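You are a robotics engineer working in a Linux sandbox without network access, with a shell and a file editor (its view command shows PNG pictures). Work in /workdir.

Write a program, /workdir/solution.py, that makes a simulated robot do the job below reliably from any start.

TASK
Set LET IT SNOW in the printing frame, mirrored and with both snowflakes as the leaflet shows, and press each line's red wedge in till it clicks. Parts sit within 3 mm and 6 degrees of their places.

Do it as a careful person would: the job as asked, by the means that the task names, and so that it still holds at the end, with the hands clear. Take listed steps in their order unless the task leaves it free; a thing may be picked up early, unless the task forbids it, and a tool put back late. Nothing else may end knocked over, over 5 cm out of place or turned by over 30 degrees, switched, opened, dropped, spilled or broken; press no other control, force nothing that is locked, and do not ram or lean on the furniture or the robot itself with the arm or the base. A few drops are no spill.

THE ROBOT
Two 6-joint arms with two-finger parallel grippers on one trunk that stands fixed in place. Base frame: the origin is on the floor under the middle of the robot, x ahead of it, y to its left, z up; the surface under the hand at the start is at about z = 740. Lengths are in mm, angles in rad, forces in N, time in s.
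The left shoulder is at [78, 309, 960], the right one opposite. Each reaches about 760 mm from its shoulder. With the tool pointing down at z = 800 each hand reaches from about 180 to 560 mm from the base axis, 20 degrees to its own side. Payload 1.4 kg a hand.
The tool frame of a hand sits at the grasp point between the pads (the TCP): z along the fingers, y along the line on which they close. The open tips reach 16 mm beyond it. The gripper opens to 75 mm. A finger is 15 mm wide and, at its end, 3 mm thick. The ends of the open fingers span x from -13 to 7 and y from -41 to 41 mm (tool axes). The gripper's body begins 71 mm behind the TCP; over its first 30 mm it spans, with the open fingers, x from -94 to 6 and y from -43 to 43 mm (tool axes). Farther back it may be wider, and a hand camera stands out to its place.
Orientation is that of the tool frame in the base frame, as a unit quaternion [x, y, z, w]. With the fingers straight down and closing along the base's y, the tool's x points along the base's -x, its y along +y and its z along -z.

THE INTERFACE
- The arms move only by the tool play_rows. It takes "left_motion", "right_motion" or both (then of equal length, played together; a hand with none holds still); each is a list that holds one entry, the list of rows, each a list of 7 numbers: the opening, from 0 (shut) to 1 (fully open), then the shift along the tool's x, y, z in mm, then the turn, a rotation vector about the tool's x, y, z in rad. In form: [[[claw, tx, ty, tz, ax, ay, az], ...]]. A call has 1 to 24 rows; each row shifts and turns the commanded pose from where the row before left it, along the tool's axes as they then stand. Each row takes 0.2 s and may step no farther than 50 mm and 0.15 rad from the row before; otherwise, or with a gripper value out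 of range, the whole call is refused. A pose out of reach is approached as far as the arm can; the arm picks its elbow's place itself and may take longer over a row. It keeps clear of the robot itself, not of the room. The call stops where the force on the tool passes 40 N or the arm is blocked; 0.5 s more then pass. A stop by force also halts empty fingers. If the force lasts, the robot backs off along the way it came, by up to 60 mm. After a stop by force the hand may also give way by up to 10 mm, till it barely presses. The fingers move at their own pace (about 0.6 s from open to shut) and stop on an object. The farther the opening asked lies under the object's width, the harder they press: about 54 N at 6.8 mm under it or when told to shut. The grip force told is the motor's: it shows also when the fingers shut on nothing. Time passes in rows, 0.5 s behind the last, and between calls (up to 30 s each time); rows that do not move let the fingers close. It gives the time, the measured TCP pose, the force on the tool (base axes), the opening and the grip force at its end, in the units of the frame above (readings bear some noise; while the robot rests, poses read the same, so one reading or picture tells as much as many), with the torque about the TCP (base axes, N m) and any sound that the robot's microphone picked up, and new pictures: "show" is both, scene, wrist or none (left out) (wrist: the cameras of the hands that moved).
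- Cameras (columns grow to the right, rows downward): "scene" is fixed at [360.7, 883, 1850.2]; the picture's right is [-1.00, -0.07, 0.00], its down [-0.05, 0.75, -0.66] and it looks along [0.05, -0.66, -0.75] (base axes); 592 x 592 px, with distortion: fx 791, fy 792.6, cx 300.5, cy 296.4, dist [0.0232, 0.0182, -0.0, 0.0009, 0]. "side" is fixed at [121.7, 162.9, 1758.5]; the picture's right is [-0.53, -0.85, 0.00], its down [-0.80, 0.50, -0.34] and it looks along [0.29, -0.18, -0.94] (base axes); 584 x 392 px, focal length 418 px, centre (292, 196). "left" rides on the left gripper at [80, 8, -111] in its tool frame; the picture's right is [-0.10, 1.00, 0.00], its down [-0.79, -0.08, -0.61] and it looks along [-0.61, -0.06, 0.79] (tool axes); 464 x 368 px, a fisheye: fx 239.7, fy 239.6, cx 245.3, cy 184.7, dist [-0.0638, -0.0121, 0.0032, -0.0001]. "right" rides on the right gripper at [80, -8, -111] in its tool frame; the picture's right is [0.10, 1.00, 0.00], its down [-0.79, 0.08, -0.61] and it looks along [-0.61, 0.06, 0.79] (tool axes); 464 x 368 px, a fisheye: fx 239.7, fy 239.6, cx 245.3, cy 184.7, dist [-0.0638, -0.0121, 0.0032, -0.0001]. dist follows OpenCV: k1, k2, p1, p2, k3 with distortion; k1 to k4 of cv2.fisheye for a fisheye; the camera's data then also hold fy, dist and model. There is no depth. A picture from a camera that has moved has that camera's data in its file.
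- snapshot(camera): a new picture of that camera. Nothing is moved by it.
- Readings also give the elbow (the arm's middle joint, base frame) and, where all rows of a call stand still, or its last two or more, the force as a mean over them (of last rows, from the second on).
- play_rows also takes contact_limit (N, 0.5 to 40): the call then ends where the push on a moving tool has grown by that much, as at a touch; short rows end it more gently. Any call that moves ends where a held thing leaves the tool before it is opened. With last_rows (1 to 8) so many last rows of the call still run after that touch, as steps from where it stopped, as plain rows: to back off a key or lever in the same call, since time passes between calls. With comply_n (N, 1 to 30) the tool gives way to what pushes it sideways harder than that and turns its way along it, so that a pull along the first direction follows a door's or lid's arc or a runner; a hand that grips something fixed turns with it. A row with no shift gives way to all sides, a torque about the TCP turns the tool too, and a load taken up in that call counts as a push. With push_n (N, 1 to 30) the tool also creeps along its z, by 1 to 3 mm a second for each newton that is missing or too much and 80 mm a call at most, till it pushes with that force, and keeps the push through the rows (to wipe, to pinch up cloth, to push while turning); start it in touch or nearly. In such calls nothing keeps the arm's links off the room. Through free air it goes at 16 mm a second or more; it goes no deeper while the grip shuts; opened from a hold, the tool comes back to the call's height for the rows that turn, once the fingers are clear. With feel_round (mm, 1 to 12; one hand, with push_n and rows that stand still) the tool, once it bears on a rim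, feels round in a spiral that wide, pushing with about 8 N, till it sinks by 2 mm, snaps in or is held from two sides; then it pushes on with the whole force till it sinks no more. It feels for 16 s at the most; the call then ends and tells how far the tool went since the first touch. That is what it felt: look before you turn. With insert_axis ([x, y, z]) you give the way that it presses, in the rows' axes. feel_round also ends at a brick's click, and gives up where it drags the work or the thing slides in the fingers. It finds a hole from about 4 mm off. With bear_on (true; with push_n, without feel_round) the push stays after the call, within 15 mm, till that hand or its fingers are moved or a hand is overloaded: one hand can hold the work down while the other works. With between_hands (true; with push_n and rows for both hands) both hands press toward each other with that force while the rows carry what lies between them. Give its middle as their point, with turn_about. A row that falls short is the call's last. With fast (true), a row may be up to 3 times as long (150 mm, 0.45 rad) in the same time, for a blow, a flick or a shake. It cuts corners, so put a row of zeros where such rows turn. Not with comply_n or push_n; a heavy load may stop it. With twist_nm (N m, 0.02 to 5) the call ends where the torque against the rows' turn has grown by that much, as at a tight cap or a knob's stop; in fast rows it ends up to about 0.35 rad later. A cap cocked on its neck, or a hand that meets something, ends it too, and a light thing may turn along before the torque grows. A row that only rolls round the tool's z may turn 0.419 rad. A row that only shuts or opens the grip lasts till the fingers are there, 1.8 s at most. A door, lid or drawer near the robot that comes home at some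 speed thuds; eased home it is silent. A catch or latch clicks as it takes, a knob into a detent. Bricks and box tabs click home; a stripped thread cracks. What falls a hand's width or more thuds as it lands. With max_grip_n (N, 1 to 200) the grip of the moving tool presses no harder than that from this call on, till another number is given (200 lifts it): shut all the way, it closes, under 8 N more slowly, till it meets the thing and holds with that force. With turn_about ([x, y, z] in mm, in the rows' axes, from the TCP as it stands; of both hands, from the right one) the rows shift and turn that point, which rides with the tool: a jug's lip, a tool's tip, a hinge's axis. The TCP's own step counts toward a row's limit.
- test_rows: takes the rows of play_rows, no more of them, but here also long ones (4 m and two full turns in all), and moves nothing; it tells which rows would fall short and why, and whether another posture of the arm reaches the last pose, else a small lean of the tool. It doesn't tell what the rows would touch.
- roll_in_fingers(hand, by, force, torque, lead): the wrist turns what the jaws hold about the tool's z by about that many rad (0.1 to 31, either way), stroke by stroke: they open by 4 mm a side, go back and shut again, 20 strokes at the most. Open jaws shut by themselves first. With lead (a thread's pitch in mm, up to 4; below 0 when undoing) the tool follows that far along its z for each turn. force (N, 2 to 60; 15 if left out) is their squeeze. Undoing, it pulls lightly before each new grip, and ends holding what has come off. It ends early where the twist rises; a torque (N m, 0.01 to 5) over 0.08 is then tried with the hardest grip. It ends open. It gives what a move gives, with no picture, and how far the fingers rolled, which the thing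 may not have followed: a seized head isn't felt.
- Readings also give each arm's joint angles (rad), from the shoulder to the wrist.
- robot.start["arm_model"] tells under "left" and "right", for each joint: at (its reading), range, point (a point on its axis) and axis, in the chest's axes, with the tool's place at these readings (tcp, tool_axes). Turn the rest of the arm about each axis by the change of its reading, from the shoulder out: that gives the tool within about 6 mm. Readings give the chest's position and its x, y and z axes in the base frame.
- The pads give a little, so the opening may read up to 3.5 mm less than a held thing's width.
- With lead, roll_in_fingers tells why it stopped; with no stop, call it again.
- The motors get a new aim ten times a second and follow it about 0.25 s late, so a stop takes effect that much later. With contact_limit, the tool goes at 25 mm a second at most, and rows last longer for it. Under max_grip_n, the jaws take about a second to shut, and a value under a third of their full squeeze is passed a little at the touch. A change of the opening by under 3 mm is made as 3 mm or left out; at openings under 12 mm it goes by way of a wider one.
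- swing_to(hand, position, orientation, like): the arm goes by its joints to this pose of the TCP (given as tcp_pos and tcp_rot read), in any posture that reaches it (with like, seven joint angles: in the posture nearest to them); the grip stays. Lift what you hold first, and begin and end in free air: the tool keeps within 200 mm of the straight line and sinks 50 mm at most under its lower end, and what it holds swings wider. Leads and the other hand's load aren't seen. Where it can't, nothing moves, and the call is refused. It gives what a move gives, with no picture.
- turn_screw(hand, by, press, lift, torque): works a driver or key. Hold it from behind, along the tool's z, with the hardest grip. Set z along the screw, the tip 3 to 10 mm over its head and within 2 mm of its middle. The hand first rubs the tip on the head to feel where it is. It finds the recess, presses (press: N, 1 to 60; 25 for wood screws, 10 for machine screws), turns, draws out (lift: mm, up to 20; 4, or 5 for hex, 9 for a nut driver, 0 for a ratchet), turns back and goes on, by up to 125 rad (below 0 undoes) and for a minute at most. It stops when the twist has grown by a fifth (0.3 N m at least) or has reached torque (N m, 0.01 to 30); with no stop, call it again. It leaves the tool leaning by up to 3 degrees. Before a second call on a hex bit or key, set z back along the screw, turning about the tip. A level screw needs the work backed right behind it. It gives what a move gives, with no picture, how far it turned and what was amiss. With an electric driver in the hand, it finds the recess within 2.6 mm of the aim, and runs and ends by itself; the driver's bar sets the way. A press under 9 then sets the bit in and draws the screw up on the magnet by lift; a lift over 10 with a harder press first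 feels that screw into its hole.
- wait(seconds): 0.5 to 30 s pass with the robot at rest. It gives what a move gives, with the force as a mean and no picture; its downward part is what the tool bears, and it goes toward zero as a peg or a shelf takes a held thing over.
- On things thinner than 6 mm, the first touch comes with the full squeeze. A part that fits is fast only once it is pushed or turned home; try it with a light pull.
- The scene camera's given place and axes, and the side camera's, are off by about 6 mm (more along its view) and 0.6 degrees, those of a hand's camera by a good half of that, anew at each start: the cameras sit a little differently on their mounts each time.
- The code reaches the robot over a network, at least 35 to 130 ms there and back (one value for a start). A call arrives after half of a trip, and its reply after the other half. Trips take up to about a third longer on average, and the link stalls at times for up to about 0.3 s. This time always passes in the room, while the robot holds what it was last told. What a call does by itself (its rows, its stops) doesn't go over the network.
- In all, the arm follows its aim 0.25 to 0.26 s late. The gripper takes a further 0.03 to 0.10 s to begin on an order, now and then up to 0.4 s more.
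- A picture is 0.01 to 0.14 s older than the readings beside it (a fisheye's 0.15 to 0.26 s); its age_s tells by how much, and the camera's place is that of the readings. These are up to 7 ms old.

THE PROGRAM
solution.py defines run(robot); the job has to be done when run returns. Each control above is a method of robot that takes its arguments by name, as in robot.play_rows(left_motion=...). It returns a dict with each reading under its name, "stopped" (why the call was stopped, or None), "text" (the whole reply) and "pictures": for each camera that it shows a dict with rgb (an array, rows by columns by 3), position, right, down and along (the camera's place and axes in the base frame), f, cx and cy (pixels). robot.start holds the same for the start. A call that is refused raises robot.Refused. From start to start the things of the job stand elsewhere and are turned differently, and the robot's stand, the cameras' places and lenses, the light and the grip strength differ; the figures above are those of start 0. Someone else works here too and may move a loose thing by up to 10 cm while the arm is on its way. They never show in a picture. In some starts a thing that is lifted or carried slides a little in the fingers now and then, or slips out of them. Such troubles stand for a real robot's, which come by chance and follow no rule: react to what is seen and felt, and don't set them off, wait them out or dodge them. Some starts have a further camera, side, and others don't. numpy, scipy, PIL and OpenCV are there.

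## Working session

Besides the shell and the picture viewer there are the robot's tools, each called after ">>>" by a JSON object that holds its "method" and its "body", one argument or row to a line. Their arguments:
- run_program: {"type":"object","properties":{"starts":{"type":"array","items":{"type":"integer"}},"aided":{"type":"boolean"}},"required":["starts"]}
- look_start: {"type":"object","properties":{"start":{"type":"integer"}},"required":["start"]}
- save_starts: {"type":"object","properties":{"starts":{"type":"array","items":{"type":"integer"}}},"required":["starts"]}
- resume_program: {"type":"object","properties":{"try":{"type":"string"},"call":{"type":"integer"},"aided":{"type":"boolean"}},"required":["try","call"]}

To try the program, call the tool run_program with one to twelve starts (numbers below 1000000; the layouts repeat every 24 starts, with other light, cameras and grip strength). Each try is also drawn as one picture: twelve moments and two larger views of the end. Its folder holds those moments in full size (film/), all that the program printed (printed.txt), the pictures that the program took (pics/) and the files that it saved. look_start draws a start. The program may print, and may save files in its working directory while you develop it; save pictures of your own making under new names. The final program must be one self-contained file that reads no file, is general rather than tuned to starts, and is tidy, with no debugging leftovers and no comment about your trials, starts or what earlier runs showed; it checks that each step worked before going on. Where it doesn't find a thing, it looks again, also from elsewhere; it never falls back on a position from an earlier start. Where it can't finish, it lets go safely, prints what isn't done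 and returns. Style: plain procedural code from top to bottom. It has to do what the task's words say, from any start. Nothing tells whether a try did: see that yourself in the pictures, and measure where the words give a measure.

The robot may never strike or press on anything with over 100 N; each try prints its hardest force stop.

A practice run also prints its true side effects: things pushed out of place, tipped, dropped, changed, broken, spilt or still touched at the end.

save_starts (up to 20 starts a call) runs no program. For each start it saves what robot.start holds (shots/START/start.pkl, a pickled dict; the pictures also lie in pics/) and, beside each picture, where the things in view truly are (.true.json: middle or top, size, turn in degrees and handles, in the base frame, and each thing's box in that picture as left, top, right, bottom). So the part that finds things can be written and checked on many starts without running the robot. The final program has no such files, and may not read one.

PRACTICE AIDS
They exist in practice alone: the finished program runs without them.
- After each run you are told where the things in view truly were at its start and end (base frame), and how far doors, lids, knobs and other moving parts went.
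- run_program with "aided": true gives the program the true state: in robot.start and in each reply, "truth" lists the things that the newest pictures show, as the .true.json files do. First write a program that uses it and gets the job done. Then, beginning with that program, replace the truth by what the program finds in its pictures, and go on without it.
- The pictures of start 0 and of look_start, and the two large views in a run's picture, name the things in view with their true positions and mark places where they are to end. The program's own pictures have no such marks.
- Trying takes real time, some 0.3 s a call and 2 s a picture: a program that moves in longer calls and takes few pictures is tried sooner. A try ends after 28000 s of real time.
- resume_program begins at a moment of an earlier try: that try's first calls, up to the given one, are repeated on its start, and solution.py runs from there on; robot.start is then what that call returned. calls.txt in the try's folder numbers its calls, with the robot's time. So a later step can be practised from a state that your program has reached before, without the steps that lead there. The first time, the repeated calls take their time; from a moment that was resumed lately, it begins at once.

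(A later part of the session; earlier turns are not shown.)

```bash
cd /workdir && cat src/f_job.py
```

```text
# ---------------------------------------------------------------- the job

def rise(hand):
    """Goes straight up till the fingers, and a part in them, are clear of all that stands on the table."""
    glide(hand, raised(tool(hand), max(TABLE + 75 - tool(hand)[2, 3], 5)), 8)


def let_go(hand, opening):
    ARMS[hand]['held'] = None
    try:
        ease(hand)
    finally:
        set_fingers(hand, opening)
    rise(hand)


def pick(hand, name, G):
    """Takes a loose part with the grasp G. Tells whether it is held; one that isn't where it was is marked gone."""
    arm, kind = ARMS[hand], THINGS[name]['kind']
    arm['claw'] = opening_for(kind, G) / 75
    swing(hand, raised(place_of(name) @ G, HOVER))
    pic = snap(hand)
    read = name_part(hand, pic, place_of(name)[:3, 3])
    if read not in (name, None):
        return False
    if not read and not see_part(hand, pic, name):
        return lose(name)
    glide(hand, raised(place_of(name) @ G, 20), 8)
    allowed = np.array([1.5, 2, 1.1, 2 * DEG, 2.5 * DEG, 2.5 * DEG])
    for attempt in range(5):
        if not see_part(hand, snap(hand), name):
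            rise(hand)
            return lose(name)
        off = miss(hand, place_of(name) @ G, (0, 0, 16))
        trace('pick off', off * UNITS)
        if (abs(off) < (1.2 + 0.2 * attempt) * allowed).all():
            break
        if attempt == 0:
            glide(hand, place_of(name) @ G, 4)
        settle(hand, place_of(name) @ G, allowed)
    square = pose(level_axes(G))
    held = inv(place_of(name) @ square) @ tool(hand)
    arm['grip'] = inv(square @ pose(ry(np.arctan2(held[2, 0], -held[0, 0])) @ DOWN, held[:3, 3] * [1, 0, 1]))
    set_fingers(hand, 0, max_grip_n=40)
    trace('width', arm['opening'], between(inv(G), arm['grip']) * UNITS)
    if abs(arm['opening'] + 1 - (opening_for(kind, G) - 19)) > 3:
        let_go(hand, opening_for(kind, G))
        return lose(name)
    arm['held'], THINGS[name]['where'] = name, 'held'
    rise(hand)
    return True


def set_down(hand, T):
    """Puts the held part down at a resting place, unless a look from above shows that something has changed."""
    arm, name = ARMS[hand], ARMS[hand]['held']
    kind, before = THINGS[name]['kind'], set(loose_parts())
    swing(hand, raised(T, HOVER) @ inv(arm['grip']))
    pic = snap(hand)
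    slid = see_held(hand, pic)
    take_stock(hand, pic, T[:3, 3], 70)
    if slid or set(loose_parts()) - before:
        return
    goal, foot = T @ inv(arm['grip']), apply(arm['grip'], (0, 0, -height(kind)))
    glide(hand, raised(goal, 6))
    for push in (1.5, 3, 4.5):
        follow(hand, [bearing(hand, raised(goal, 6 - 6 * share), foot, [0, 0, -push * share])
                      for share in np.linspace(0 if push < 2 else 0.9, 1, 5)[1:]], False)
        trace('put', arm['force'], between(T, tool(hand) @ arm['grip']) * UNITS)
        if (tool(hand) @ arm['grip'])[2, 3] < T[2, 3] + 1.5:
            break
    note(name, kind, levelled(tool(hand) @ arm['grip'], T[2, 3]), (2, 0.05))
    let_go(hand, opening_for(kind, inv(arm['grip'])))
    if not see_part(hand, snap(hand), name):
        lose(name)


def insert(hand, line, seat, side):
    """Sets the held part in its seat: leans it, dips its low edge into the slot, sweeps that to the wall, rights
    the part and lowers it. Then slides it up to its neighbour, or presses the wedge till it clicks.
    Tells whether it went in; if not, it stays in the hand."""
    arm, name, clicks = ARMS[hand], ARMS[hand]['held'], STATE['clicks']
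    kind, edge = THINGS[name]['kind'], low_edge(seat, side)[:3, 3]
    over = overhang(kind, seat, inv(arm['grip'])) if set_parts(line) else -9
    first, last = free_end(line) - WIDTH[kind] / 2 - max(over, 0), WIDTH[kind] / 2 - SLOT_END[line]
    entry = max(first - 6, (first + last) / 2, last - 1) - seat[0, 3]
    point = apply(arm['grip'] @ inv(seat), edge)

    def goal(*stage):
        return place_of('frame') @ slot_pose(seat, side, *stage) @ inv(arm['grip'])

    def edge_now():
        """How far the low edge is along from its seat, across, and over the slot's floor."""
        off = apply(inv(place_of('frame')) @ tool(hand), point) - edge
        trace('edge', off * [1, -side, 1] + [0, 0.3, 0], Rotation.from_matrix((inv(place_of('frame')) @ tool(hand) @ arm['grip'] @ inv(seat))[:3, :3]).as_rotvec() / DEG * [-side, 1, 1], 'F', place_of('frame')[:3, :3].T @ arm['force'] * [-1, -side, 1])
        return off

    def press(start, *legs):
        """Moves through stages of (along, gap, rise, lean) and a push (along, to the wall, down), in so many rows."""
        path = []
        for rows, *end in legs:
            for stage in np.linspace(start, end, rows + 1)[1:]:
                push = place_of('frame')[:3, :3] @ (stage[4:] * [1, side, -1])
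                path.append(bearing(hand, goal(*stage[:4]), point, push))
            start = end
        follow(hand, path, False)
        return start

    def line_up():
        swing(hand, goal(entry, 4.5, HOVER + 10, LEAN))
        pic, was = snap(hand), place_of('frame')
        trace('insert', kind, 'over', round(over, 1), 'entry', round(entry, 1), 'tilt', round(np.arcsin(-arm['grip'][0, 2]) / DEG), angles(hand))
        if not find_plate(hand, pic, 'frame') or see_held(hand, pic) or apart(was, place_of('frame')) > 20:
            return False
        glide(hand, goal(entry, 4.5, 28, LEAN), 8)
        if not see_plate(hand, snap(hand), 'frame'):
            return False
        glide(hand, goal(entry, 4.5, 15, LEAN), 4)
        allowed = np.array([1.1 if kind == '#' else 1.6, 1.5, 2, 1.5 * DEG, 2 * DEG, 0.7 * DEG])
        for attempt in range(4):
            settle(hand, goal(entry, 4.5, 15, LEAN), allowed, point)
            pic = snap(hand)
            if not see_plate(hand, pic, 'frame') or see_held(hand, pic):
                return False
            edge_now()
            if (abs(miss(hand, goal(entry, 4.5, 15, LEAN), point)) < (1.3 + 0.2 * attempt) * allowed).all():
                return True
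        return False

    def lower():
        stage = press((entry, 4.5, 15, LEAN, 0, 0, 0), (5, entry, 4.5, 8, LEAN, 0, 0, 1.5))
        if edge_now()[2] > 10.2:
            return False
        press(stage, (5, entry, 0, 7.5, LEAN, 0, 3, 1.5), (7, entry, 0, 4.5, 2 * DEG, 0, 2, 2), (4, entry, 0, 0, 0, 0, 0.5, 3))
        return see_plate(hand, snap(hand), 'frame') and edge_now()[2] < (8 if kind == '#' else 3.5)

    try:
        down, stage = line_up() and lower(), (entry, 0, 0, 0, 0, 0.5, 3)
        if down and kind == '#':
            for push in (9, 14, 19, 25):
                if STATE['clicks'] == clicks:
                    stage = press(stage, (4, entry, 0, 0, 0, 0, 0, push))
                    edge_now()
            press(stage, (3, entry, 0, 0, 0, 0, 0, 2))
        elif down:
            end = (0, 0.3, 1.5, 0, 2.5, 0, 0) if over < -0.5 else (-over - 2, 0.3, 1.5, 0, 0, 0, 0)
            press(stage, (2, entry, 0.3, 1.5, 0, 0, 0, 0), (5, *end))
    except InterruptedError:
        if kind != '#' or STATE['clicks'] == clicks:
            raise
    if not (STATE['clicks'] > clicks if kind == '#' else down):
        trace('RETRY')
        ease(hand)
        rise(hand)
        return False
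    seat = shift(min(edge_now()[0], 0), 0, 0) @ seat
    end = seat[0, 3] + WIDTH[kind] / 2
    for other in sorted(set_parts(line), key=lambda n: THINGS[n]['seat'][0, 3]):
        half = WIDTH[THINGS[other]['kind']] / 2
        THINGS[other]['seat'][0, 3] = max(THINGS[other]['seat'][0, 3], end + half)
        end = THINGS[other]['seat'][0, 3] + half
    THINGS[name].update(where='set', seat=seat)
    let_go(hand, 42)
    loosen('frame', (0.3, 0.002))
    return True


def see_set(hand, pic, name):
    """Checks that a part stands in its slot, and measures how far along."""
    expected = part_view(hand, name)
    fit = track_part(hand, pic, name, expected, np.diag(np.array([3, 0.4, 0.4, DEG, DEG, DEG]) ** 2))
    if fit:
        THINGS[name]['seat'] = THINGS[name]['seat'] @ shift(between(expected, fit[0])[0], 0, 0)
    return bool(fit)


def check_set(hand, name):
    """Looks whether the part that was just let go stands in its slot; if no view shows it there, it is searched for."""
    pic = snap(hand)
    if see_plate(hand, pic, 'frame') and see_set(hand, pic, name):
        return
    for around in (0, 0.7, -0.7):
        hand, pic = look_at(place_of('frame')[:3, 3], around)
        if hand and find_plate(hand, pic, 'frame') and see_set(hand, pic, name):
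            return
    trace('UNSEEN', name)
    lose(name)


def check_frame(hand, line):
    """Finds the frame again, and the parts that are set in a line."""
    for around in (0, 0.7, -0.7):
        _, pic = look_at(place_of('frame')[:3, 3], around, [hand])
        if pic and find_plate(hand, pic, 'frame'):
            for name in set_parts(line):
                see_set(hand, pic, name)
            return
    survey()


def drag(name, hand, G, path):
    """Pinches a wall of the frame or a tray, slides it over the table along the path, and looks where it is."""
    arm, opening, planned = ARMS[hand], pinches(name)[1], place_of(name)
    if not look_over(name, [hand], 1) or apart(planned, place_of(name)) > 15:
        return
    goal = place_of(name) @ G
    if not can_go(hand, raised(goal, HOVER), goal, path[-1] @ G):
        return
    arm['claw'] = opening / 75
    swing(hand, raised(goal, HOVER))
    if not find_plate(hand, snap(hand), name) or apart(planned, place_of(name)) > 15:
        return
    goal = place_of(name) @ G
    glide(hand, raised(goal, 14))
    settle(hand, raised(goal, 14), np.array([4, 2, 3, 2 * DEG, 3 * DEG, 2 * DEG]))
    try:
        follow(hand, [bearing(hand, raised(goal, 14 - 14 * share), (0, 0, 16), [0, 0, -4 * share ** 2])
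                      for share in np.linspace(0, 1, 8)[1:]], False)
        trace('pinch', arm['force'], miss(hand, goal, (0, 0, 16)) * UNITS)
        ease(hand)
        set_fingers(hand, 0, max_grip_n=60)
        began, grip = place_of(name), inv(place_of(name)) @ tool(hand)
        load = {part: inv(began) @ place_of(part) for part in cargo(name)}
        stages = [T for start, end in zip([began, *path], path) for T in line_to(start, end, 5)]
        follow(hand, [angles_for(hand, T @ grip) for T in stages], False)
        trace('dragged', arm['opening'], arm['force'], between(path[-1], tool(hand) @ inv(grip)) * UNITS)
        note(name, THINGS[name]['kind'], levelled(tool(hand) @ inv(grip), began[2, 3]), (8, 0.08))
        for part, T in load.items():
            note(part, THINGS[part]['kind'], place_of(name) @ T, (8, 0.08))
    finally:
        let_go(hand, opening)
    look_over(name)


def bring_near():
    """Slides the frame, or else a tray, to where the arms reach it better. Tells whether there was one to slide."""
    steps = np.array([(x, y, turn * DEG) for x in range(-180, 181, 20) for y in range(-180, 181, 20)
                      for turn in range(-75, 76, 15)])
    if any(arm['held'] for arm in ARMS.values()):
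        return False
    for name in plates():
        now = hardship(name, place_of(name)[None])[0]
        trace('hardship', name, round(now, 1))
        if now > 13:
            paths, free = slide_paths(name, steps, bare_table(look_out()))
            paths, costs = paths[free], hardship(name, paths[free, -1]) + np.linalg.norm(steps[free] / [60, 60, 0.5], axis=1)
            slide = best_slide(name, paths[costs < now - 4], costs[costs < now - 4])
            if slide:
                trace('===== slide', name, slide[0], between(place_of(name), slide[2][-1]) * UNITS, hardship(name, slide[2][-1:]))
                if name != 'frame' and all(apart(home, place_of(name)) > 270 for home in STATE['homes']):
                    STATE['homes'].append(place_of(name))
                drag(name, *slide)
                return True
    return False


def put_back(home):
    """Slides the tray that came from this pose back to it. Tells whether it is there."""
    for attempt in range(5):
        trays = [name for name in plates() if name != 'frame' and apart(place_of(name), home) < 270]
        if not trays:
            survey()
            continue
        name = min(trays, key=lambda name: apart(place_of(name), home))
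        way = np.r_[home[:2, 3] - place_of(name)[:2, 3], wrap(2 * (heading(home) - heading(place_of(name)))) / 2]
        trace('===== back', name, way)
        if np.hypot(*way[:2]) + 85 * abs(way[2]) < 32:
            return True
        offsets = np.array([(x, y, turn * DEG) for x in range(-20, 21, 10) for y in range(-20, 21, 10) for turn in (-6, 0, 6)])
        paths, free = slide_paths(name, way + offsets, bare_table(look_out()))
        slide = best_slide(name, paths[free], np.linalg.norm(offsets[free] / [5, 5, 0.06], axis=1))
        if slide:
            drag(name, *slide)
    return False


def recover():
    """After a stop: rises clear, and looks for the part if it has left the fingers."""
    hand = STATE['working']
    arm, stopped_at = ARMS[hand], tool(hand)[:3, 3]
    for _ in range(2):
        try:
            rise(hand)
        except InterruptedError:
            pass
        if arm['held'] and arm['opening'] < 7:
            THINGS[arm['held']]['where'], arm['held'] = 'gone', None
            return search(stopped_at)
        if not arm['lost']:
            return
        resync(hand)


def carefully(step, *arguments):
    """Takes a step of the job, and recovers if the robot stops it. Gives what the step gives, or None if stopped."""
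    for _ in range(3):
        try:
            return step(*arguments)
        except InterruptedError as stop:
            trace('STOP', stop)
            step, arguments = recover, ()


def fetch(kind, seat):
    """Picks up the loose part of a kind that is easiest to bring to a seat. Gives False if there is none to reach."""
    options = [(*best_pick(name, seat), name) for name in loose_parts() if THINGS[name]['kind'] == kind]
    cost, hand, G, name = min(options, key=lambda option: option[0], default=(np.inf, None, None, None))
    trace('===== pick', kind, name, hand, round(cost, 1))
    if cost == np.inf:
        return False
    take_turn(hand)
    goal = place_of(name) @ G
    if can_go(hand, raised(goal, HOVER), goal):
        ARMS[hand]['shunned'].append((goal, 1))
        if pick(hand, name, G):
            ARMS[hand]['shunned'].pop()


def deliver(hand, line, seat):
    """Brings the held part into its seat, or to where it can be taken in a better way. Gives False if it can't."""
    arm, name = ARMS[hand], ARMS[hand]['held']
    cost, T, side = best_delivery(hand, seat)
    trace('--- deliver', round(cost, 1), side)
    if cost == np.inf:
        return False
    goal = (place_of('frame') @ T if side else T) @ inv(arm['grip'])
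    if not can_go(hand, raised(goal, HOVER), goal):
        return None
    if not side:
        return set_down(hand, T)
    arm['shunned'].append((place_of('frame') @ slot_pose(T, side, 0, 4.5, 12, LEAN) @ inv(arm['grip']), 1.5))
    if not insert(hand, line, T, side):
        check_frame(hand, line)
    elif THINGS[name]['kind'] != '#':
        check_set(hand, name)


def set_part(line, place):
    """Brings a part of the right kind into a place of a line. Tells whether it is there."""
    seat, remedies = seat_of(line, place), [bring_near, survey, bring_near, survey]
    for arm in ARMS.values():
        arm['shunned'] = []
    for _ in range(30):
        if len(set_parts(line)) > place:
            return True
        if 'frame' not in plates():
            stuck = True
        elif ARMS[STATE['working']]['held']:
            stuck = carefully(deliver, STATE['working'], line, seat) is False
        else:
            stuck = carefully(fetch, LINES[line][place], seat) is False
        if stuck and not remedies:
            break
        if stuck:
            carefully(remedies.pop(0))
    return len(set_parts(line)) > place


def put_away(hand):
    """Puts the held part down at the nearest free place, or else lowers it where it is."""
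    arm = ARMS[hand]
    places, _ = resting_places(arm['held']) if 'frame' in plates() else (np.zeros((0, 4, 4)), None)
    costs = reach_costs(hand, places, inv(arm['grip'])[None])[:, 0]
    if np.isfinite(costs).any():
        set_down(hand, places[costs.argmin()])


def run(robot):
    begin(robot)
    for _ in range(2):
        if carefully(survey):
            break
    for n, t in THINGS.items():
        if t['where'] == 'loose': trace('HAVE', n, place_of(n)[:3, 3], int(heading(place_of(n)) / DEG))
    for _ in range(4):
        if carefully(bring_near) is False:
            break
    for line, place in seats_to_fill():
        if not set_part(line, place):
            print(f'Not done: line {line + 1} from place {place + 1} on' + (', and line 2.' if line == 0 else '.'))
            break
    for _ in range(3):
        if ARMS[STATE['working']]['held']:
            carefully(put_away, STATE['working'])
    for home in STATE['homes']:
        if not any(carefully(put_back, home) for _ in range(2)):
            print('Not done: a tray is not back in its place.')
    carefully(park, STATE['working'])
```

```bash
cd /workdir && cat src/b2_search.py src/d_find.py src/e_plan.py src/dev.py; cat build.sh sb.sh
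```

```text
# ---------------------------------------------------------------- searching pictures, seen from above

# The map of the table: its middle, its cells along each side and their size.
MAP, CELLS, CELL = np.array([450.0, -50, TABLE]), 351, 4


def from_above(pic, camera, clear, middle, size, pitch):
    """The level square of size x size cells around middle as the camera sees it, and the cells that it shows."""
    cells = (np.indices((size, size))[::-1].transpose(1, 2, 0) - size // 2) * pitch
    points = apply(inv(camera), np.dstack([cells, np.zeros((size, size))]) + middle)
    ahead = points[..., 2] > 0.4 * np.linalg.norm(points, axis=2)
    pixels = np.where(ahead[..., None], project(pic, points), -9)
    shown = sample(clear, pixels, cv2.INTER_NEAREST) > 0
    return sample(pic['rgb'].astype(np.float32), pixels, cv2.INTER_LINEAR), shown


def turned(image, turn):
    middle = (len(image) - 1) / 2
    return cv2.warpAffine(image, cv2.getRotationMatrix2D((middle, middle), -turn / DEG, 1), image.shape[:2])


def peaks(scores, middle, pitch, apart, least):
    """The best places in a stack of score maps, at least apart mm from each other: (score, layer, position)."""
    best, found = scores.max(0), []
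    while best.max() > least and len(found) < 14:
        v, u = np.unravel_index(best.argmax(), best.shape)
        found.append((float(best[v, u]), int(scores[:, v, u].argmax()),
                      middle + np.array([u - len(best) // 2, v - len(best) // 2, 0]) * pitch))
        cv2.circle(best, (int(u), int(v)), int(apart / pitch), -1, -1)
    return found


def table_map(pic, camera, clear, z):
    """How much more yellow and red than the table's wood the map's cells look at a height, and which are shown."""
    rgb, shown = from_above(pic, camera, clear, MAP + [0, 0, z], CELLS, CELL)
    tint = tints(cv2.GaussianBlur(rgb, (0, 0), 0.8))
    if shown.any():
        tint -= np.median(tint[shown & (tint[..., 0] >= np.percentile(tint[shown, 0], 75))], 0)
    return tint[..., 0], tint[..., 1], shown


def bare_table(views):
    """The map's cells at which some picture shows nothing but the table."""
    bare = np.zeros((CELLS, CELLS), np.uint8)
    for view in views:
        yellow, red, shown = table_map(*view, 0)
        wood = shown & (abs(yellow) < 0.07) & (abs(red - 0.6 * yellow) < 0.022)
        bare |= cv2.morphologyEx(cv2.medianBlur(np.uint8(wood), 5), cv2.MORPH_OPEN, np.ones((7, 7), np.uint8))
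    return bare > 0


def find_plates(pic, camera, clear, kind):
    """Where the grey frame or brown trays seem to lie on the yellow table: (score, pose), best first."""
    half_x, half_y, tall = FRAME if kind == 'frame' else TRAY
    yellow, red, shown = table_map(pic, camera, clear, tall)
    if kind == 'frame':
        like = np.minimum(-yellow / 0.06 - 1, -red / 0.03 - 0.6)
    else:
        like = (red - 0.6 * yellow) / 0.025 - 0.6
    like = np.float32(np.where(shown, np.clip(like, 0, 1), 0.3))
    y, x = abs(np.mgrid[-42:43, -42:43]) * CELL
    outside = np.maximum(x - half_x, y - half_y)
    inner, ring = np.float32(outside < 0), np.float32((outside > 2) & (outside < 22))
    shape = inner / inner.sum() - ring / ring.sum()
    turns = np.arange(45) * 4 * DEG
    scores = np.array([cv2.filter2D(like, -1, turned(shape, turn)) for turn in turns])
    return [(score, pose(rz(turns[i]), place)) for score, i, place in peaks(scores, MAP + [0, 0, tall], CELL, 120, 0.3)]


def find_spots(pic, camera, clear, middle):
    """The places within 200 mm of middle at which something of a part's size stands out from what it rests on."""
    middle, pitch = np.array([middle[0], middle[1], TABLE + 16]), 2
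    rgb, shown = from_above(pic, camera, clear, middle, 201, pitch)
    tint, seen = tints(cv2.GaussianBlur(rgb, (0, 0), 0.6)) * np.float32([7, 9, 2.5]), np.float32(shown)[..., None]
    filling = cv2.GaussianBlur(tint * seen, (0, 0), 10) / (cv2.GaussianBlur(seen, (0, 0), 10)[..., None] + 1e-6)
    tint = np.where(shown[..., None], tint, filling) - np.median(tint[shown], 0) if shown.any() else 0 * tint
    usual = (np.float32(cv2.medianBlur(np.uint8(np.clip(128 + 40 * tint, 0, 255)), 27)) - 128) / 40
    odd = np.clip(2 * np.linalg.norm(tint - usual, axis=2) - 0.4, 0, 1) * shown
    radius = np.hypot(*np.mgrid[-16:17, -16:17]) * pitch
    inner, ring = np.float32(radius < 11), np.float32((radius > 25) & (radius < 32))
    scores = cv2.filter2D(odd, -1, inner / inner.sum() - ring / ring.sum())
    return [place for _, _, place in peaks(scores[None], middle, pitch, 30, 0.3)]


def share_shown(pic, clear, kind, T):
    """How much of a part, at T in the camera's axes, lies in the clear pixels."""
    grid = np.random.default_rng(0).uniform([-0.5, -0.5, -1], [0.5, 0.5, 0], (1, 150, 3))
    points = apply(T, grid * [WIDTH[kind], DEPTH, height(kind)])
    return sample(clear, project(pic, points), cv2.INTER_NEAREST).mean()


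def turned_alike(kind, A, B):
    return abs(wrap(heading(inv(A) @ B) * (1 if kind in ONE_WAY_UP else 2))) < 0.6


def identify(pic, camera, clear, foot, blur):
    """The kind of part that stands near the point foot and its pose in the camera's axes, or None."""
    def slide(kind, turn, foot, reach):
        guess = inv(camera) @ pose(rz(turn), foot + [0, 0, height(kind)])
        T, likeness = slide_part(pic, clear, kind, guess, height(kind), reach)
        return likeness, kind, turn, T

    def best_first(tries):
        return sorted(tries, key=lambda one: -one[0])

    likeness, kind, _, T = best_first(slide(kind, turn, foot, 13) for kind in '#_*I' for turn in np.arange(6) * 30 * DEG)[0]
    if likeness < 0.42:
        return None
    foot = apply(camera @ T, (0, 0, -height(kind)))
    turns = [one[2] for one in best_first(slide(kind, turn, foot, 4) for kind in '#_*H' for turn in np.arange(15) * 12 * DEG)]
    turns = turns[0], next(turn for turn in turns if abs(wrap(4 * (turn - turns[0]))) > 0.7)
    tries = best_first(slide(kind, turn + quarter * np.pi / 2, foot, 5) for turn in turns for kind in WIDTH
                       for quarter in range(4 if kind in ONE_WAY_UP else 2))
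    spread, found = np.diag(np.array([4, 4, 1.5, 2 * DEG, 2 * DEG, 8 * DEG]) ** 2), []
    for likeness, kind, _, T in tries[:7]:
        fit = likeness > max(0.52, tries[0][0] - 0.1) and fit_part(pic, clear, kind, T, spread, blur)
        if fit:
            found.append((fit[2], slide_part(pic, clear, kind, fit[0], height(kind), 1)[1], kind, fit[0]))
    found.sort(key=lambda one: one[0] - 0.3 * one[1])
    trace('ident', foot, [(f[2], round(f[0], 2), round(f[1], 2), int(heading(camera @ f[3]) / DEG), round(share_shown(pic, clear, *f[2:]), 2)) for f in found[:7]])
    if not found:
        return None
    error, likeness, kind, T = found[0]
    rival = min((one[0] for one in found if one[2] != kind or not turned_alike(kind, T, one[3])), default=1)
    if error < min(0.15, 0.8 * rival - 0.004) and likeness > 0.64 and share_shown(pic, clear, kind, T) > 0.8:
        return kind, T
    return None


# ---------------------------------------------------------------- finding the things

def camera_of(hand):
    return tool(hand) @ ARMS[hand]['mount']


def levelled(T, z):
    return pose(rz(heading(T)), (T[0, 3], T[1, 3], z))


def apart(A, B):
    return np.hypot(*(A[:2, 3] - B[:2, 3]))


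def plates():
    return [name for name, thing in THINGS.items() if thing['kind'] in ('frame', 'tray') and thing['where'] == 'loose']


def loose_parts():
    return [name for name, thing in THINGS.items() if thing['kind'] in WIDTH and thing['where'] == 'loose']


def outside(name, points):
    """How far points are outside the outline of the frame, a tray or a part; below zero inside."""
    kind = THINGS[name]['kind']
    half = FRAME[:2] if kind == 'frame' else TRAY[:2] if kind == 'tray' else (WIDTH[kind] / 2, DEPTH / 2)
    return (abs(apply(inv(place_of(name)), points)[..., :2]) - half).max(-1)


def floor_at(point):
    """The height at which a part stands there."""
    for name in plates():
        if outside(name, point) < 0:
            return TABLE + (FRAME[2] if name == 'frame' else TRAY[2] - TRAY_DEPTH)
    return TABLE


def find_plate(hand, pic, name):
    """Searches a hand's picture for the frame or a tray, up to 160 mm from where it was thought to be."""
    thing, was, camera = THINGS[name], place_of(name), camera_of(hand)
    kind, clear = thing['kind'], unhidden(hand, pic, name)
    doubt = expect(hand, name)[2].diagonal()
    spread = np.diag([64, 64, doubt[2] + 1, doubt[3], doubt[4], 0.005])
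    fits = [fit_plate(pic, clear, kind, inv(camera) @ was, spread)] if thing['seen'] else []
    if not any(fit and fit[2] > 0.8 for fit in fits):
        for T in [T for _, T in find_plates(pic, camera, clear, kind) if apart(T, was) < 160][:2]:
            turn = wrap(2 * (heading(T) - heading(was))) / 2
            other = turn + np.pi if kind == 'frame' else turn - np.copysign(np.pi / 2, turn)
            for t in (turn,) if thing['seen'] and kind == 'frame' else (turn, other):
                fits.append(fit_plate(pic, clear, kind, inv(camera) @ pose(was[:3, :3] @ rz(t), T[:3, 3]), spread))
    fit = max(filter(None, fits), key=lambda fit: fit[2], default=None)
    expected, J, spread = expect(hand, name)
    trace('find', name, [f and round(f[2], 2) for f in fits], fit and (round(surprise(expected, spread, fit[0]), 1), between(expected, fit[0]) * UNITS))
    if fit is None or fit[2] < 0.65:
        return False
    if thing['seen'] and surprise(expected, spread, fit[0]) > 50:
        unmoved = fit_plate(pic, clear, kind, expected, spread)
        fit = unmoved if unmoved and unmoved[2] > fit[2] - 0.02 else fit
    if not thing['seen'] or surprise(expected, spread, fit[0]) > 50:
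        note(name, kind, levelled(camera @ fit[0], thing['z']), (60, 0.5))
    thing['seen'].add(hand)
    return see_plate(hand, pic, name, fit[0])


def name_part(hand, pic, spot):
    """Reads the part that stands at a spot, and enters it unless it is known so. Gives its name, or None."""
    near = [n for n in loose_parts() if np.hypot(*(place_of(n)[:2, 3] - spot[:2])) < 18]
    foot, camera = np.array([spot[0], spot[1], floor_at(spot)]), camera_of(hand)
    found = identify(pic, camera, unhidden(hand, pic, near[0] if near else None), foot, ARMS[hand]['blur'])
    if found is None:
        return None
    kind, T = found[0], camera @ found[1]
    for name in near:
        if THINGS[name]['kind'] == kind and turned_alike(kind, T, place_of(name)) and see_part(hand, pic, name):
            return name
        THINGS[name]['where'] = 'gone'
    name = kind + str(len(THINGS))
    note(name, kind, levelled(T, foot[2] + height(kind)), (40, 0.4))
    if not see_part(hand, pic, name):
        THINGS[name]['where'] = 'gone'
        return None
    return name


def take_stock(hand, pic, middle, radius):
    """Checks the known parts that the picture shows within radius of middle, and reads those that are new."""
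    camera = camera_of(hand)

    def in_sight(point):
        return np.hypot(*(point - middle)[:2]) < radius and np.linalg.norm(point - camera[:3, 3]) < 350

    for name in loose_parts():
        shown = share_shown(pic, unhidden(hand, pic, name), THINGS[name]['kind'], part_view(hand, name))
        if in_sight(place_of(name)[:3, 3]) and shown > 0.8 and not see_part(hand, pic, name):
            THINGS[name]['where'] = 'gone'
    for spot in find_spots(pic, camera, unhidden(hand, pic, None), middle):
        known = [name for name, thing in THINGS.items() if thing['kind'] in WIDTH and thing['where'] in ('loose', 'set')]
        if in_sight(spot) and all(outside(name, spot) > 12 for name in known):
            name_part(hand, pic, spot)


def look_at(target, around, hands=SIDE):
    """Points a hand's camera at target, as steeply as it can, from that far around. Gives the hand and its picture."""
    options = []
    for hand in hands:
        way = target - shoulder(hand)
        for tilt in np.arange(-0.1, 0.8, 0.1):
            for distance in (235, 270, 310):
                R = rz(np.arctan2(way[1], way[0]) + around) @ ry(-tilt) @ DOWN
                T = pose(R, target - R @ (CAMERA + distance * np.array([-0.33, 0, 0.944])))
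                cost = strain(hand, T) + 3 * abs(tilt) + distance / 50 + 0.5 * (hand != STATE['working'])
                if cost < 20 and T[2, 3] > 835:
                    options.append((cost, hand, T))
    for _, hand, T in sorted(options, key=lambda option: option[0])[:8]:
        take_turn(hand)
        if can_go(hand, T):
            ARMS[hand]['claw'] = 0.0 if ARMS[hand]['held'] else 1.0
            swing(hand, T)
            return hand, snap(hand)
    return None, None


def look_over(name, hands=SIDE, sides=3):
    """Looks at the frame or a tray from so many sides, and at the parts in a tray. Tells whether it was found."""
    found = False
    for around in (0, 0.7, -0.7)[:sides]:
        hand, pic = look_at(place_of(name)[:3, 3], around, hands)
        if hand and find_plate(hand, pic, name):
            found = True
            if name != 'frame':
                take_stock(hand, pic, place_of(name)[:3, 3], 130)
    return found


def look_out():
    """Takes pictures of the whole table from all cameras. Gives each with its camera's pose and its clear pixels."""
    robot, views = STATE['robot'], []
    for hand, arm in ARMS.items():
        take_turn(hand)
        shots, tools = [], []
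        for turn in (0.8, 0.4, -0.1):
            R = rz(-SIDE[hand] * turn)
            swing(hand, pose(R @ ry(-0.3) @ DOWN, shoulder(hand) + R @ [310, 0, -30]))
            shots.append((snap(hand), arm['opening']))
            tools.append(tool(hand))
        if 'shots' not in arm:
            arm['shots'] = shots + [(robot.start['pictures'][hand], robot.start[hand + '_width'])]
            arm['mount'], arm['blur'] = fit_mount(arm['shots'], arm['mount'])
        for (pic, opening), T in zip(shots, tools):
            views.append((pic, T @ arm['mount'], clear_view(pic, inv(arm['mount']), opening)))
        for name in sorted(set(robot.start['pictures']) - set(SIDE)):
            pic = snap(name)
            views.append((pic, camera_pose(pic), np.ones(pic['rgb'].shape[:2], np.uint8)))
    return views


def likely_plates(views, kind):
    """The places at which most pictures show the frame or a tray, best first."""
    sightings = [(i, score - 0.4, T) for i, view in enumerate(views) for score, T in find_plates(*view, kind)
                 if score > 0.4]
    places = []
    while sightings and len(places) < 4:
        groups = [[s for s in sightings if apart(s[2], T) < 60] for _, _, T in sightings]
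        group = max(groups, key=lambda group: sum(s[1] for s in group))
        middle = np.average([s[2][:3, 3] for s in group], 0, [s[1] ** 2 for s in group])
        trace('likely', kind, middle, round(sum(s[1] for s in group), 2), len(group))
        if sum(s[1] for s in group) < 0.5:
            break
        places.append(pose(max(group, key=lambda s: s[1])[2][:3, :3], middle))
< truncated 27 characters >s in sightings if apart(s[2], places[-1]) > 130]
    return places


def survey():
    """Finds the frame and both trays with their parts. Tells whether the frame was found."""
    views = look_out()
    for name in plates() + loose_parts():
        THINGS[name]['where'] = 'gone'
    for kind, names in (('frame', ['frame']), ('tray', ['tray 1', 'tray 2'])):
        for T in likely_plates(views, kind):
            if names and all(apart(T, place_of(name)) > 140 for name in plates()):
                note(names[0], kind, T, (30, 0.3))
                THINGS[names[0]]['seen'] = set()
                if look_over(names[0]):
                    names.pop(0)
                else:
                    THINGS[names[0]]['where'] = 'gone'
        if 'frame' not in plates():
            return False
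    for hand in sorted(SIDE, key=lambda hand: hand != STATE['working']):
        if np.linalg.norm(place_of('frame')[:3, 3] - shoulder(hand)) < 690 and hand not in THINGS['frame']['seen']:
            look_over('frame', [hand])
    return True


def search(middle):
    """Looks for parts around a place, from several sides."""
    for around in (0, 0.8, -0.8):
        hand, pic = look_at(np.array([middle[0], middle[1], TABLE + 10]), around)
        if hand:
            for name in plates():
                if outside(name, middle) < 60:
                    find_plate(hand, pic, name)
            take_stock(hand, pic, middle, 170)


def lose(name):
    """Forgets a part that isn't where it should be, and searches around there."""
    was, THINGS[name]['where'] = place_of(name)[:3, 3], 'gone'
    search(was)


# ---------------------------------------------------------------- planning

# A part enters its slot leaning by LEAN, so that one lower edge dips in first and can be swept to the slot's wall.
LEAN = 8 * DEG
HOVER = 45
REGRASP = 3
FINGER = along_lines([[(7, 0, -30), (7, 0, 16), (-6, 0, 16), (-13, 0, 6), (-43, 0, -30)]], 1)[0]


def grasp(quarters, tilt):
    """The tool's pose in a part's axes, with the fingertips 8.5 mm under its top face."""
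    R = rz(quarters * np.pi / 2) @ ry(-tilt) @ DOWN
    return pose(R, (*-(R @ [0, 0, 11])[:2], -8.5 - (FINGER @ R[2]).min()))


GRASPS = np.array([grasp(quarters, tilt * DEG) for quarters in range(4) for tilt in (-12, 0, 10, 19, 27, 34, 40)])
LENGTHWISE = GRASPS[abs(GRASPS[:, 1, 1]) > 0.9]


def tilt_cost(grasps):
    return (grasps[:, 2, 0] / 0.42) ** 2


def opening_for(kind, G):
    return (DEPTH if abs(G[1, 1]) > 0.7 else WIDTH[kind]) + 19


def seat_of(line, place):
    """A part's pose in the frame's axes when its line is packed."""
    signs = LINES[line]
    x = SLOT_END[line] - sum(WIDTH[kind] for kind in signs[:place]) - WIDTH[signs[place]] / 2
    return shift(x, SLOT_Y[line], height(signs[place]) - SLOT_DEPTH)


def set_parts(line):
    return [name for name, thing in THINGS.items() if thing['where'] == 'set' and thing['seat'][1, 3] * SLOT_Y[line] > 0]


def free_end(line):
    """Where along its slot the parts of a line that are set so far end."""
    return min([THINGS[n]['seat'][0, 3] - WIDTH[THINGS[n]['kind']] / 2 for n in set_parts(line)] + [SLOT_END[line]])


def low_edge(seat, side):
    return shift(seat[0, 3], seat[1, 3] + side * DEPTH / 2, -SLOT_DEPTH)


def slot_pose(seat, side, along, gap, rise, lean):
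    """A part's pose with its low edge that far along from its seat, off the wall on that side and over the floor."""
    edge = low_edge(seat, side)
    return shift(along, side * (SLOT_SIDE - DEPTH / 2 - gap), rise) @ edge @ pose(rx(-side * lean)) @ inv(edge) @ seat


def overhang(kind, seat, G):
    """How far the fingers stand out from a part toward the part that is set before it."""
    outline = apply(pose(seat[:3, :3]) @ G, FINGER)
    return outline[outline[:, 2] < 1.5, 0].max(initial=-99) - WIDTH[kind] / 2


def reach_costs(hand, places, grasps):
    T = places[:, None] @ grasps
    return np.maximum(strain(hand, T), strain(hand, raised(T, HOVER)))


def seat_costs(hand, kind, seat, grasps):
    """The ways into a seat, as (pose, side to lean to), and the cost of each with each grasp."""
    frame = place_of('frame')
    seats = [seat] if kind in ONE_WAY_UP else [seat, seat @ pose(rz(np.pi))]
    ways, costs = [(S, side) for S in seats for side in (1, -1)], []
    for S, side in ways:
        places = frame @ np.array([S, slot_pose(S, side, 0, 4.5, 10, LEAN)])
        over = np.array([max(overhang(kind, S, G), 0) for G in grasps])
        away = side * (apply(inv(frame), shoulder(hand))[1] - S[1, 3]) < 0
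        cost = reach_costs(hand, places, grasps).max(0) + tilt_cost(grasps) + 0.15 * over + 0.1 * away
        costs.append(np.where(abs(grasps[:, 1, 1]) > 0.9, cost, np.inf))
    return ways, np.array(costs)


def resting_places(name):
    """Poses on free, flat spots in and between the trays at which a part can be put down, and how tight each is."""
    corners = np.vstack([apply(place_of(n), rectangle(0, *(FRAME if n == 'frame' else TRAY)[:2], 0)) for n in plates()])
    hull = cv2.convexHull(np.float32(corners[:, :2]))
    spots = np.array([(x, y, TABLE) for x in np.arange(*np.sort(corners[:, 0])[[0, -1]], 22)
                      for y in np.arange(*np.sort(corners[:, 1])[[0, -1]], 22)
                      if cv2.pointPolygonTest(hull, (x, y), True) > 24] + [(*place_of(name)[:2, 3], TABLE)])
    room = outside('frame', spots) - 45
    for other in plates() + loose_parts():
        if THINGS[other]['kind'] == 'tray':
            room = np.minimum(room, 2 * (abs(outside(other, spots)) - 24))
        elif other not in (name, 'frame'):
            room = np.minimum(room, outside(other, spots) - 38)
    top = height(THINGS[name]['kind'])
    places = [(pose(rz(turn), (*spot[:2], floor_at(spot) + top)), 0.05 * max(15 - free, 0))
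              for spot, free in zip(spots[room > 0], room[room > 0]) for turn in np.arange(24) * 15 * DEG]
    return np.reshape([T for T, _ in places], (-1, 4, 4)), np.array([cost for _, cost in places])


def detours(name, seat):
    """The resting places of a part, and what it costs to take it from each to its seat."""
    places, tight = resting_places(name)
    costs = [reach_costs(hand, places, GRASPS) + tilt_cost(GRASPS)
             + seat_costs(hand, THINGS[name]['kind'], seat, GRASPS)[1].min(0) for hand in SIDE]
    return places, np.min(costs, (0, 2)) + tight + REGRASP


def crowding(name, G, opening):
    """The cost of what stands near the open fingers at this grasp of a thing."""
    points = np.vstack([FINGER + np.outer(opening / 2 + thick, [0, side, 0])
                        for side in (-1, 1) for thick in (0 * FINGER[:, 2], 6 - FINGER[:, 2] / 5.5)])
    points = apply(place_of(name) @ G, points)
    room = min((outside(other, points[points[:, 2] < place_of(other)[2, 3] + 2]).min(initial=99)
                for other, thing in THINGS.items() if other != name and thing['where'] in ('loose', 'set')), default=99)
    return (max(7 - room, 0) / 2) ** 2 if room > 1 else np.inf


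def best_pick(name, seat):
    """The cheapest way to start a loose part toward its seat: (cost, hand, grasp)."""
    kind, options = THINGS[name]['kind'], []
    places, onward = detours(name, seat)
    crowded = np.array([crowding(name, G, opening_for(kind, G)) for G in GRASPS])
    for hand in SIDE:
        ways, direct = seat_costs(hand, kind, seat, GRASPS)
        detour = (reach_costs(hand, places, GRASPS) + onward[:, None]).min(0, initial=np.inf)
        costs = reach_costs(hand, place_of(name)[None], GRASPS)[0] + tilt_cost(GRASPS) + crowded
        costs += np.minimum(direct.min(0), detour) + 0.3 * (hand != STATE['working'])
        i = costs.argmin()
        G, S = GRASPS[i], ways[direct[:, i].argmin()][0]
        if direct[:, i].min() <= detour[i] and seat[0, 3] + WIDTH[kind] / 2 < SLOT_END[int(seat[1, 3] < 0)] - 1:
            G = shift(-S[0, 0] * np.clip(overhang(kind, S, G) + 2, 0, 3.5), 0, 0) @ G
        options.append((costs[i], hand, raised(G, 1.5 * (kind in '_#'))))
    return min(options, key=lambda option: option[0])


def best_delivery(hand, seat):
    """Where the held part goes next: (cost, pose in the frame, side to lean to) or (cost, resting place, 0)."""
    name, G = ARMS[hand]['held'], inv(ARMS[hand]['grip'])[None]
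    ways, direct = seat_costs(hand, THINGS[name]['kind'], seat, G)
    places, onward = detours(name, seat)
    costs = reach_costs(hand, places, G)[:, 0] + np.minimum(onward, 99)
    costs += np.linalg.norm(places[:, :3, 3] - tool(hand)[:3, 3], axis=1) / 2000
    options = [(cost, *way) for cost, way in zip(direct[:, 0], ways)] + [(*rest, 0) for rest in zip(costs, places)]
    return min(options, key=lambda option: option[0])


def cargo(name):
    return [part for part in loose_parts() if outside(name, place_of(part)[:3, 3]) < 0]


def seats_to_fill():
    return [(line, place) for line, signs in enumerate(LINES) for place in range(len(set_parts(line)), len(signs))]


def hardship(name, places):
    """How hard the rest of the job is to reach with the frame or a tray at each of these poses."""
    wanted = [LINES[line][place] for line, place in seats_to_fill()]
    if name == 'frame':
        targets, grasps, bearable = [seat_of(*seat) for seat in seats_to_fill()], LENGTHWISE, 1.5
    else:
        targets = [inv(place_of(name)) @ place_of(part) for part in cargo(name) if THINGS[part]['kind'] in wanted]
        grasps, bearable = GRASPS, 4
        for part in loose_parts():
            if THINGS[part]['kind'] in wanted:
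                wanted.remove(THINGS[part]['kind'])
        if wanted:
            targets += [shift(x, y, 15) for x in (-60, 60) for y in (-60, 60)]
    total = np.zeros(len(places))
    for T in targets:
        cost = np.min([reach_costs(hand, places @ T, grasps) + tilt_cost(grasps) for hand in SIDE], (0, 2))
        total += np.clip(cost - bearable, 0, 20) + 0.2 * np.minimum(cost, bearable)
    return total


def slide_paths(name, steps, bare):
    """The poses through which the frame or a tray slides for each step (x, y, turn), and which paths are free."""
    T, half = place_of(name), (FRAME if name == 'frame' else TRAY)[:2]
    paths = np.array([[shift(*step[:2], 0) @ T @ pose(rz(step[2])) for step in np.outer(np.arange(1, 9) / 8, whole)]
                      for whole in steps])
    rim = along_lines([rectangle(0, *half, 0)], 14)[0]
    points = rim @ paths[..., :3, :3].swapaxes(-1, -2) + paths[..., None, :3, 3]
    cells = np.clip(np.int32((points - MAP)[..., :2] / CELL + CELLS / 2), 0, CELLS - 1)
    free = bare[cells[..., 1], cells[..., 0]] | (outside(name, points) < 15)
    for other in set(plates() + loose_parts()) - {name, *cargo(name)}:
        free &= outside(other, points) > min(12, outside(other, apply(T, rim)).min() - 1)
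    return paths, free.all((1, 2))


def pinches(name):
    """The tool's poses, in the axes of the frame or a tray, that straddle one of its walls, and the opening for it."""
    if name == 'frame':
        walls = [shift(x, y, 8.5 - SLOT_DEPTH) for x in (-30, 0, 30) for y in (-46.9, 0, 46.9)]
    else:
        walls = [pose(rz(quarters * np.pi / 2)) @ shift(along, TRAY[1 - quarters % 2] - TRAY_RIM / 2, 8.5 - TRAY_DEPTH)
                 for quarters in range(4) for along in (-60, -30, 0, 30, 60)]
    return np.array([wall @ G for wall in walls for G in LENGTHWISE if abs(G[2, 0]) < 0.6]), 44 if name == 'frame' else 26


def best_slide(name, paths, costs):
    """The cheapest of these paths of the frame or a tray that a hand can lead it along: (hand, pinch, path)."""
    grasps, opening = pinches(name)
    fixed = 2 * tilt_cost(grasps) + [crowding(name, G, opening) for G in grasps]
    options = []
    for i in np.argsort(costs)[:150]:
        for hand in SIDE:
            cost = reach_costs(hand, np.array([place_of(name), *paths[i, 1::2]]), grasps).max(0) + fixed
            options.append((costs[i] + cost.min(), hand, grasps[cost.argmin()], paths[i]))
    cost, *slide = min(options, key=lambda option: option[0], default=(np.inf,))
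    trace('slide cost', name, round(cost, 1))
    return slide if cost < np.inf else None
import pickle, time
np.set_printoptions(precision=2, suppress=True, linewidth=200)
UNITS = np.array([1, 1, 1, 1 / DEG, 1 / DEG, 1 / DEG])
LOG = []
WALL = []
TEXT = []
def trace(*a):
    TEXT.append(f'[{len(LOG)}] ' + ' '.join(str(x).replace('np.float64', '').replace('array', '') for x in a))
class Spy:
    def __init__(s, robot): s.r = robot; s.start = robot.start; s.Refused = robot.Refused
    def __getattr__(s, n):
        def f(**kw):
            t0 = time.time(); r = getattr(s.r, n)(**kw); LOG.append((n, kw, r)); WALL.append((n, time.time() - t0, r.get('clock'), time.process_time()))
            odd = [l for l in r['text'].split('\n') if not l.startswith(('left_', 'right_', 'chest', 'clock', 'stops so', 'stopped', 'left joints', 'right joints', 'truth')) and l.strip() and '.png' not in l]
            odd = [l for l in odd if l not in ('taken', 'every row is in reach')]
            if r['stopped'] or odd: trace('REPLY', r['stopped'], str(odd)[:200])
            return r
        return f
_run = run
def run(robot):
    LOG.clear(); TEXT.clear(); CASES.clear()
    try: _run(Spy(robot))
    except Exception:
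        import traceback; trace(traceback.format_exc()); print(traceback.format_exc())
    finally:
        open('trace.txt', 'w').write('\n'.join(TEXT)); pickle.dump((robot.start, LOG, CASES), open('log.pkl', 'wb')); pickle.dump(WALL, open('wall.pkl', 'wb')); print('calls', len(LOG), 'cpu', round(time.process_time()), {k: round(sum(w[1] for w in WALL if w[0] == k)) for k in {w[0] for w in WALL}})
CASES = []
_track, _plate = track_part, fit_plate
def track_part(hand, pic, name, expected, spread, *a, **k):
    fit = _track(hand, pic, name, expected, spread, *a, **k)
    CASES.append(dict(what='held' if ARMS[hand]['held'] == name else THINGS[name]['where'], n=len(LOG), pic=pic, clear=np.packbits(unhidden(hand, pic, name)), kind=THINGS[name]['kind'], guess=expected, spread=spread, blur=ARMS[hand]['blur'], tall=shown_height(name), fit=fit, mount=ARMS[hand]['mount']))
    return fit
def fit_plate(pic, clear, kind, guess, spread, start=None):
    fit = _plate(pic, clear, kind, guess, spread, start)
    CASES.append(dict(what='plate', n=len(LOG), pic=pic, clear=np.packbits(clear), kind=kind, guess=guess, spread=spread, fit=fit))
    return fit
cd /workdir && cat src/a_geometry.py src/b_vision.py src/b2_search.py src/c_robot.py src/d_find.py src/e_plan.py src/f_job.py "$@" src/dev.py > solution.py && python -c "import solution"
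for d in runs/$1_*; do echo -n "$d picks $(grep -c '===== pick' $d/trace.txt): "
grep -E "RETRY|STOP|REPLY|SLID|UNSEEN|Trace|Error|dragged|= slide|= back|None None" $d/trace.txt | sed -e 's/===== //' -e 's/  */ /g' -e "s/REPLY None//" -e "s/\['heard: snap'\]/snap/" -e 's/hand would fall short.*/short/' | cut -c1-90 | head -${2:-24} | tr '\n' ';'; echo; done
```

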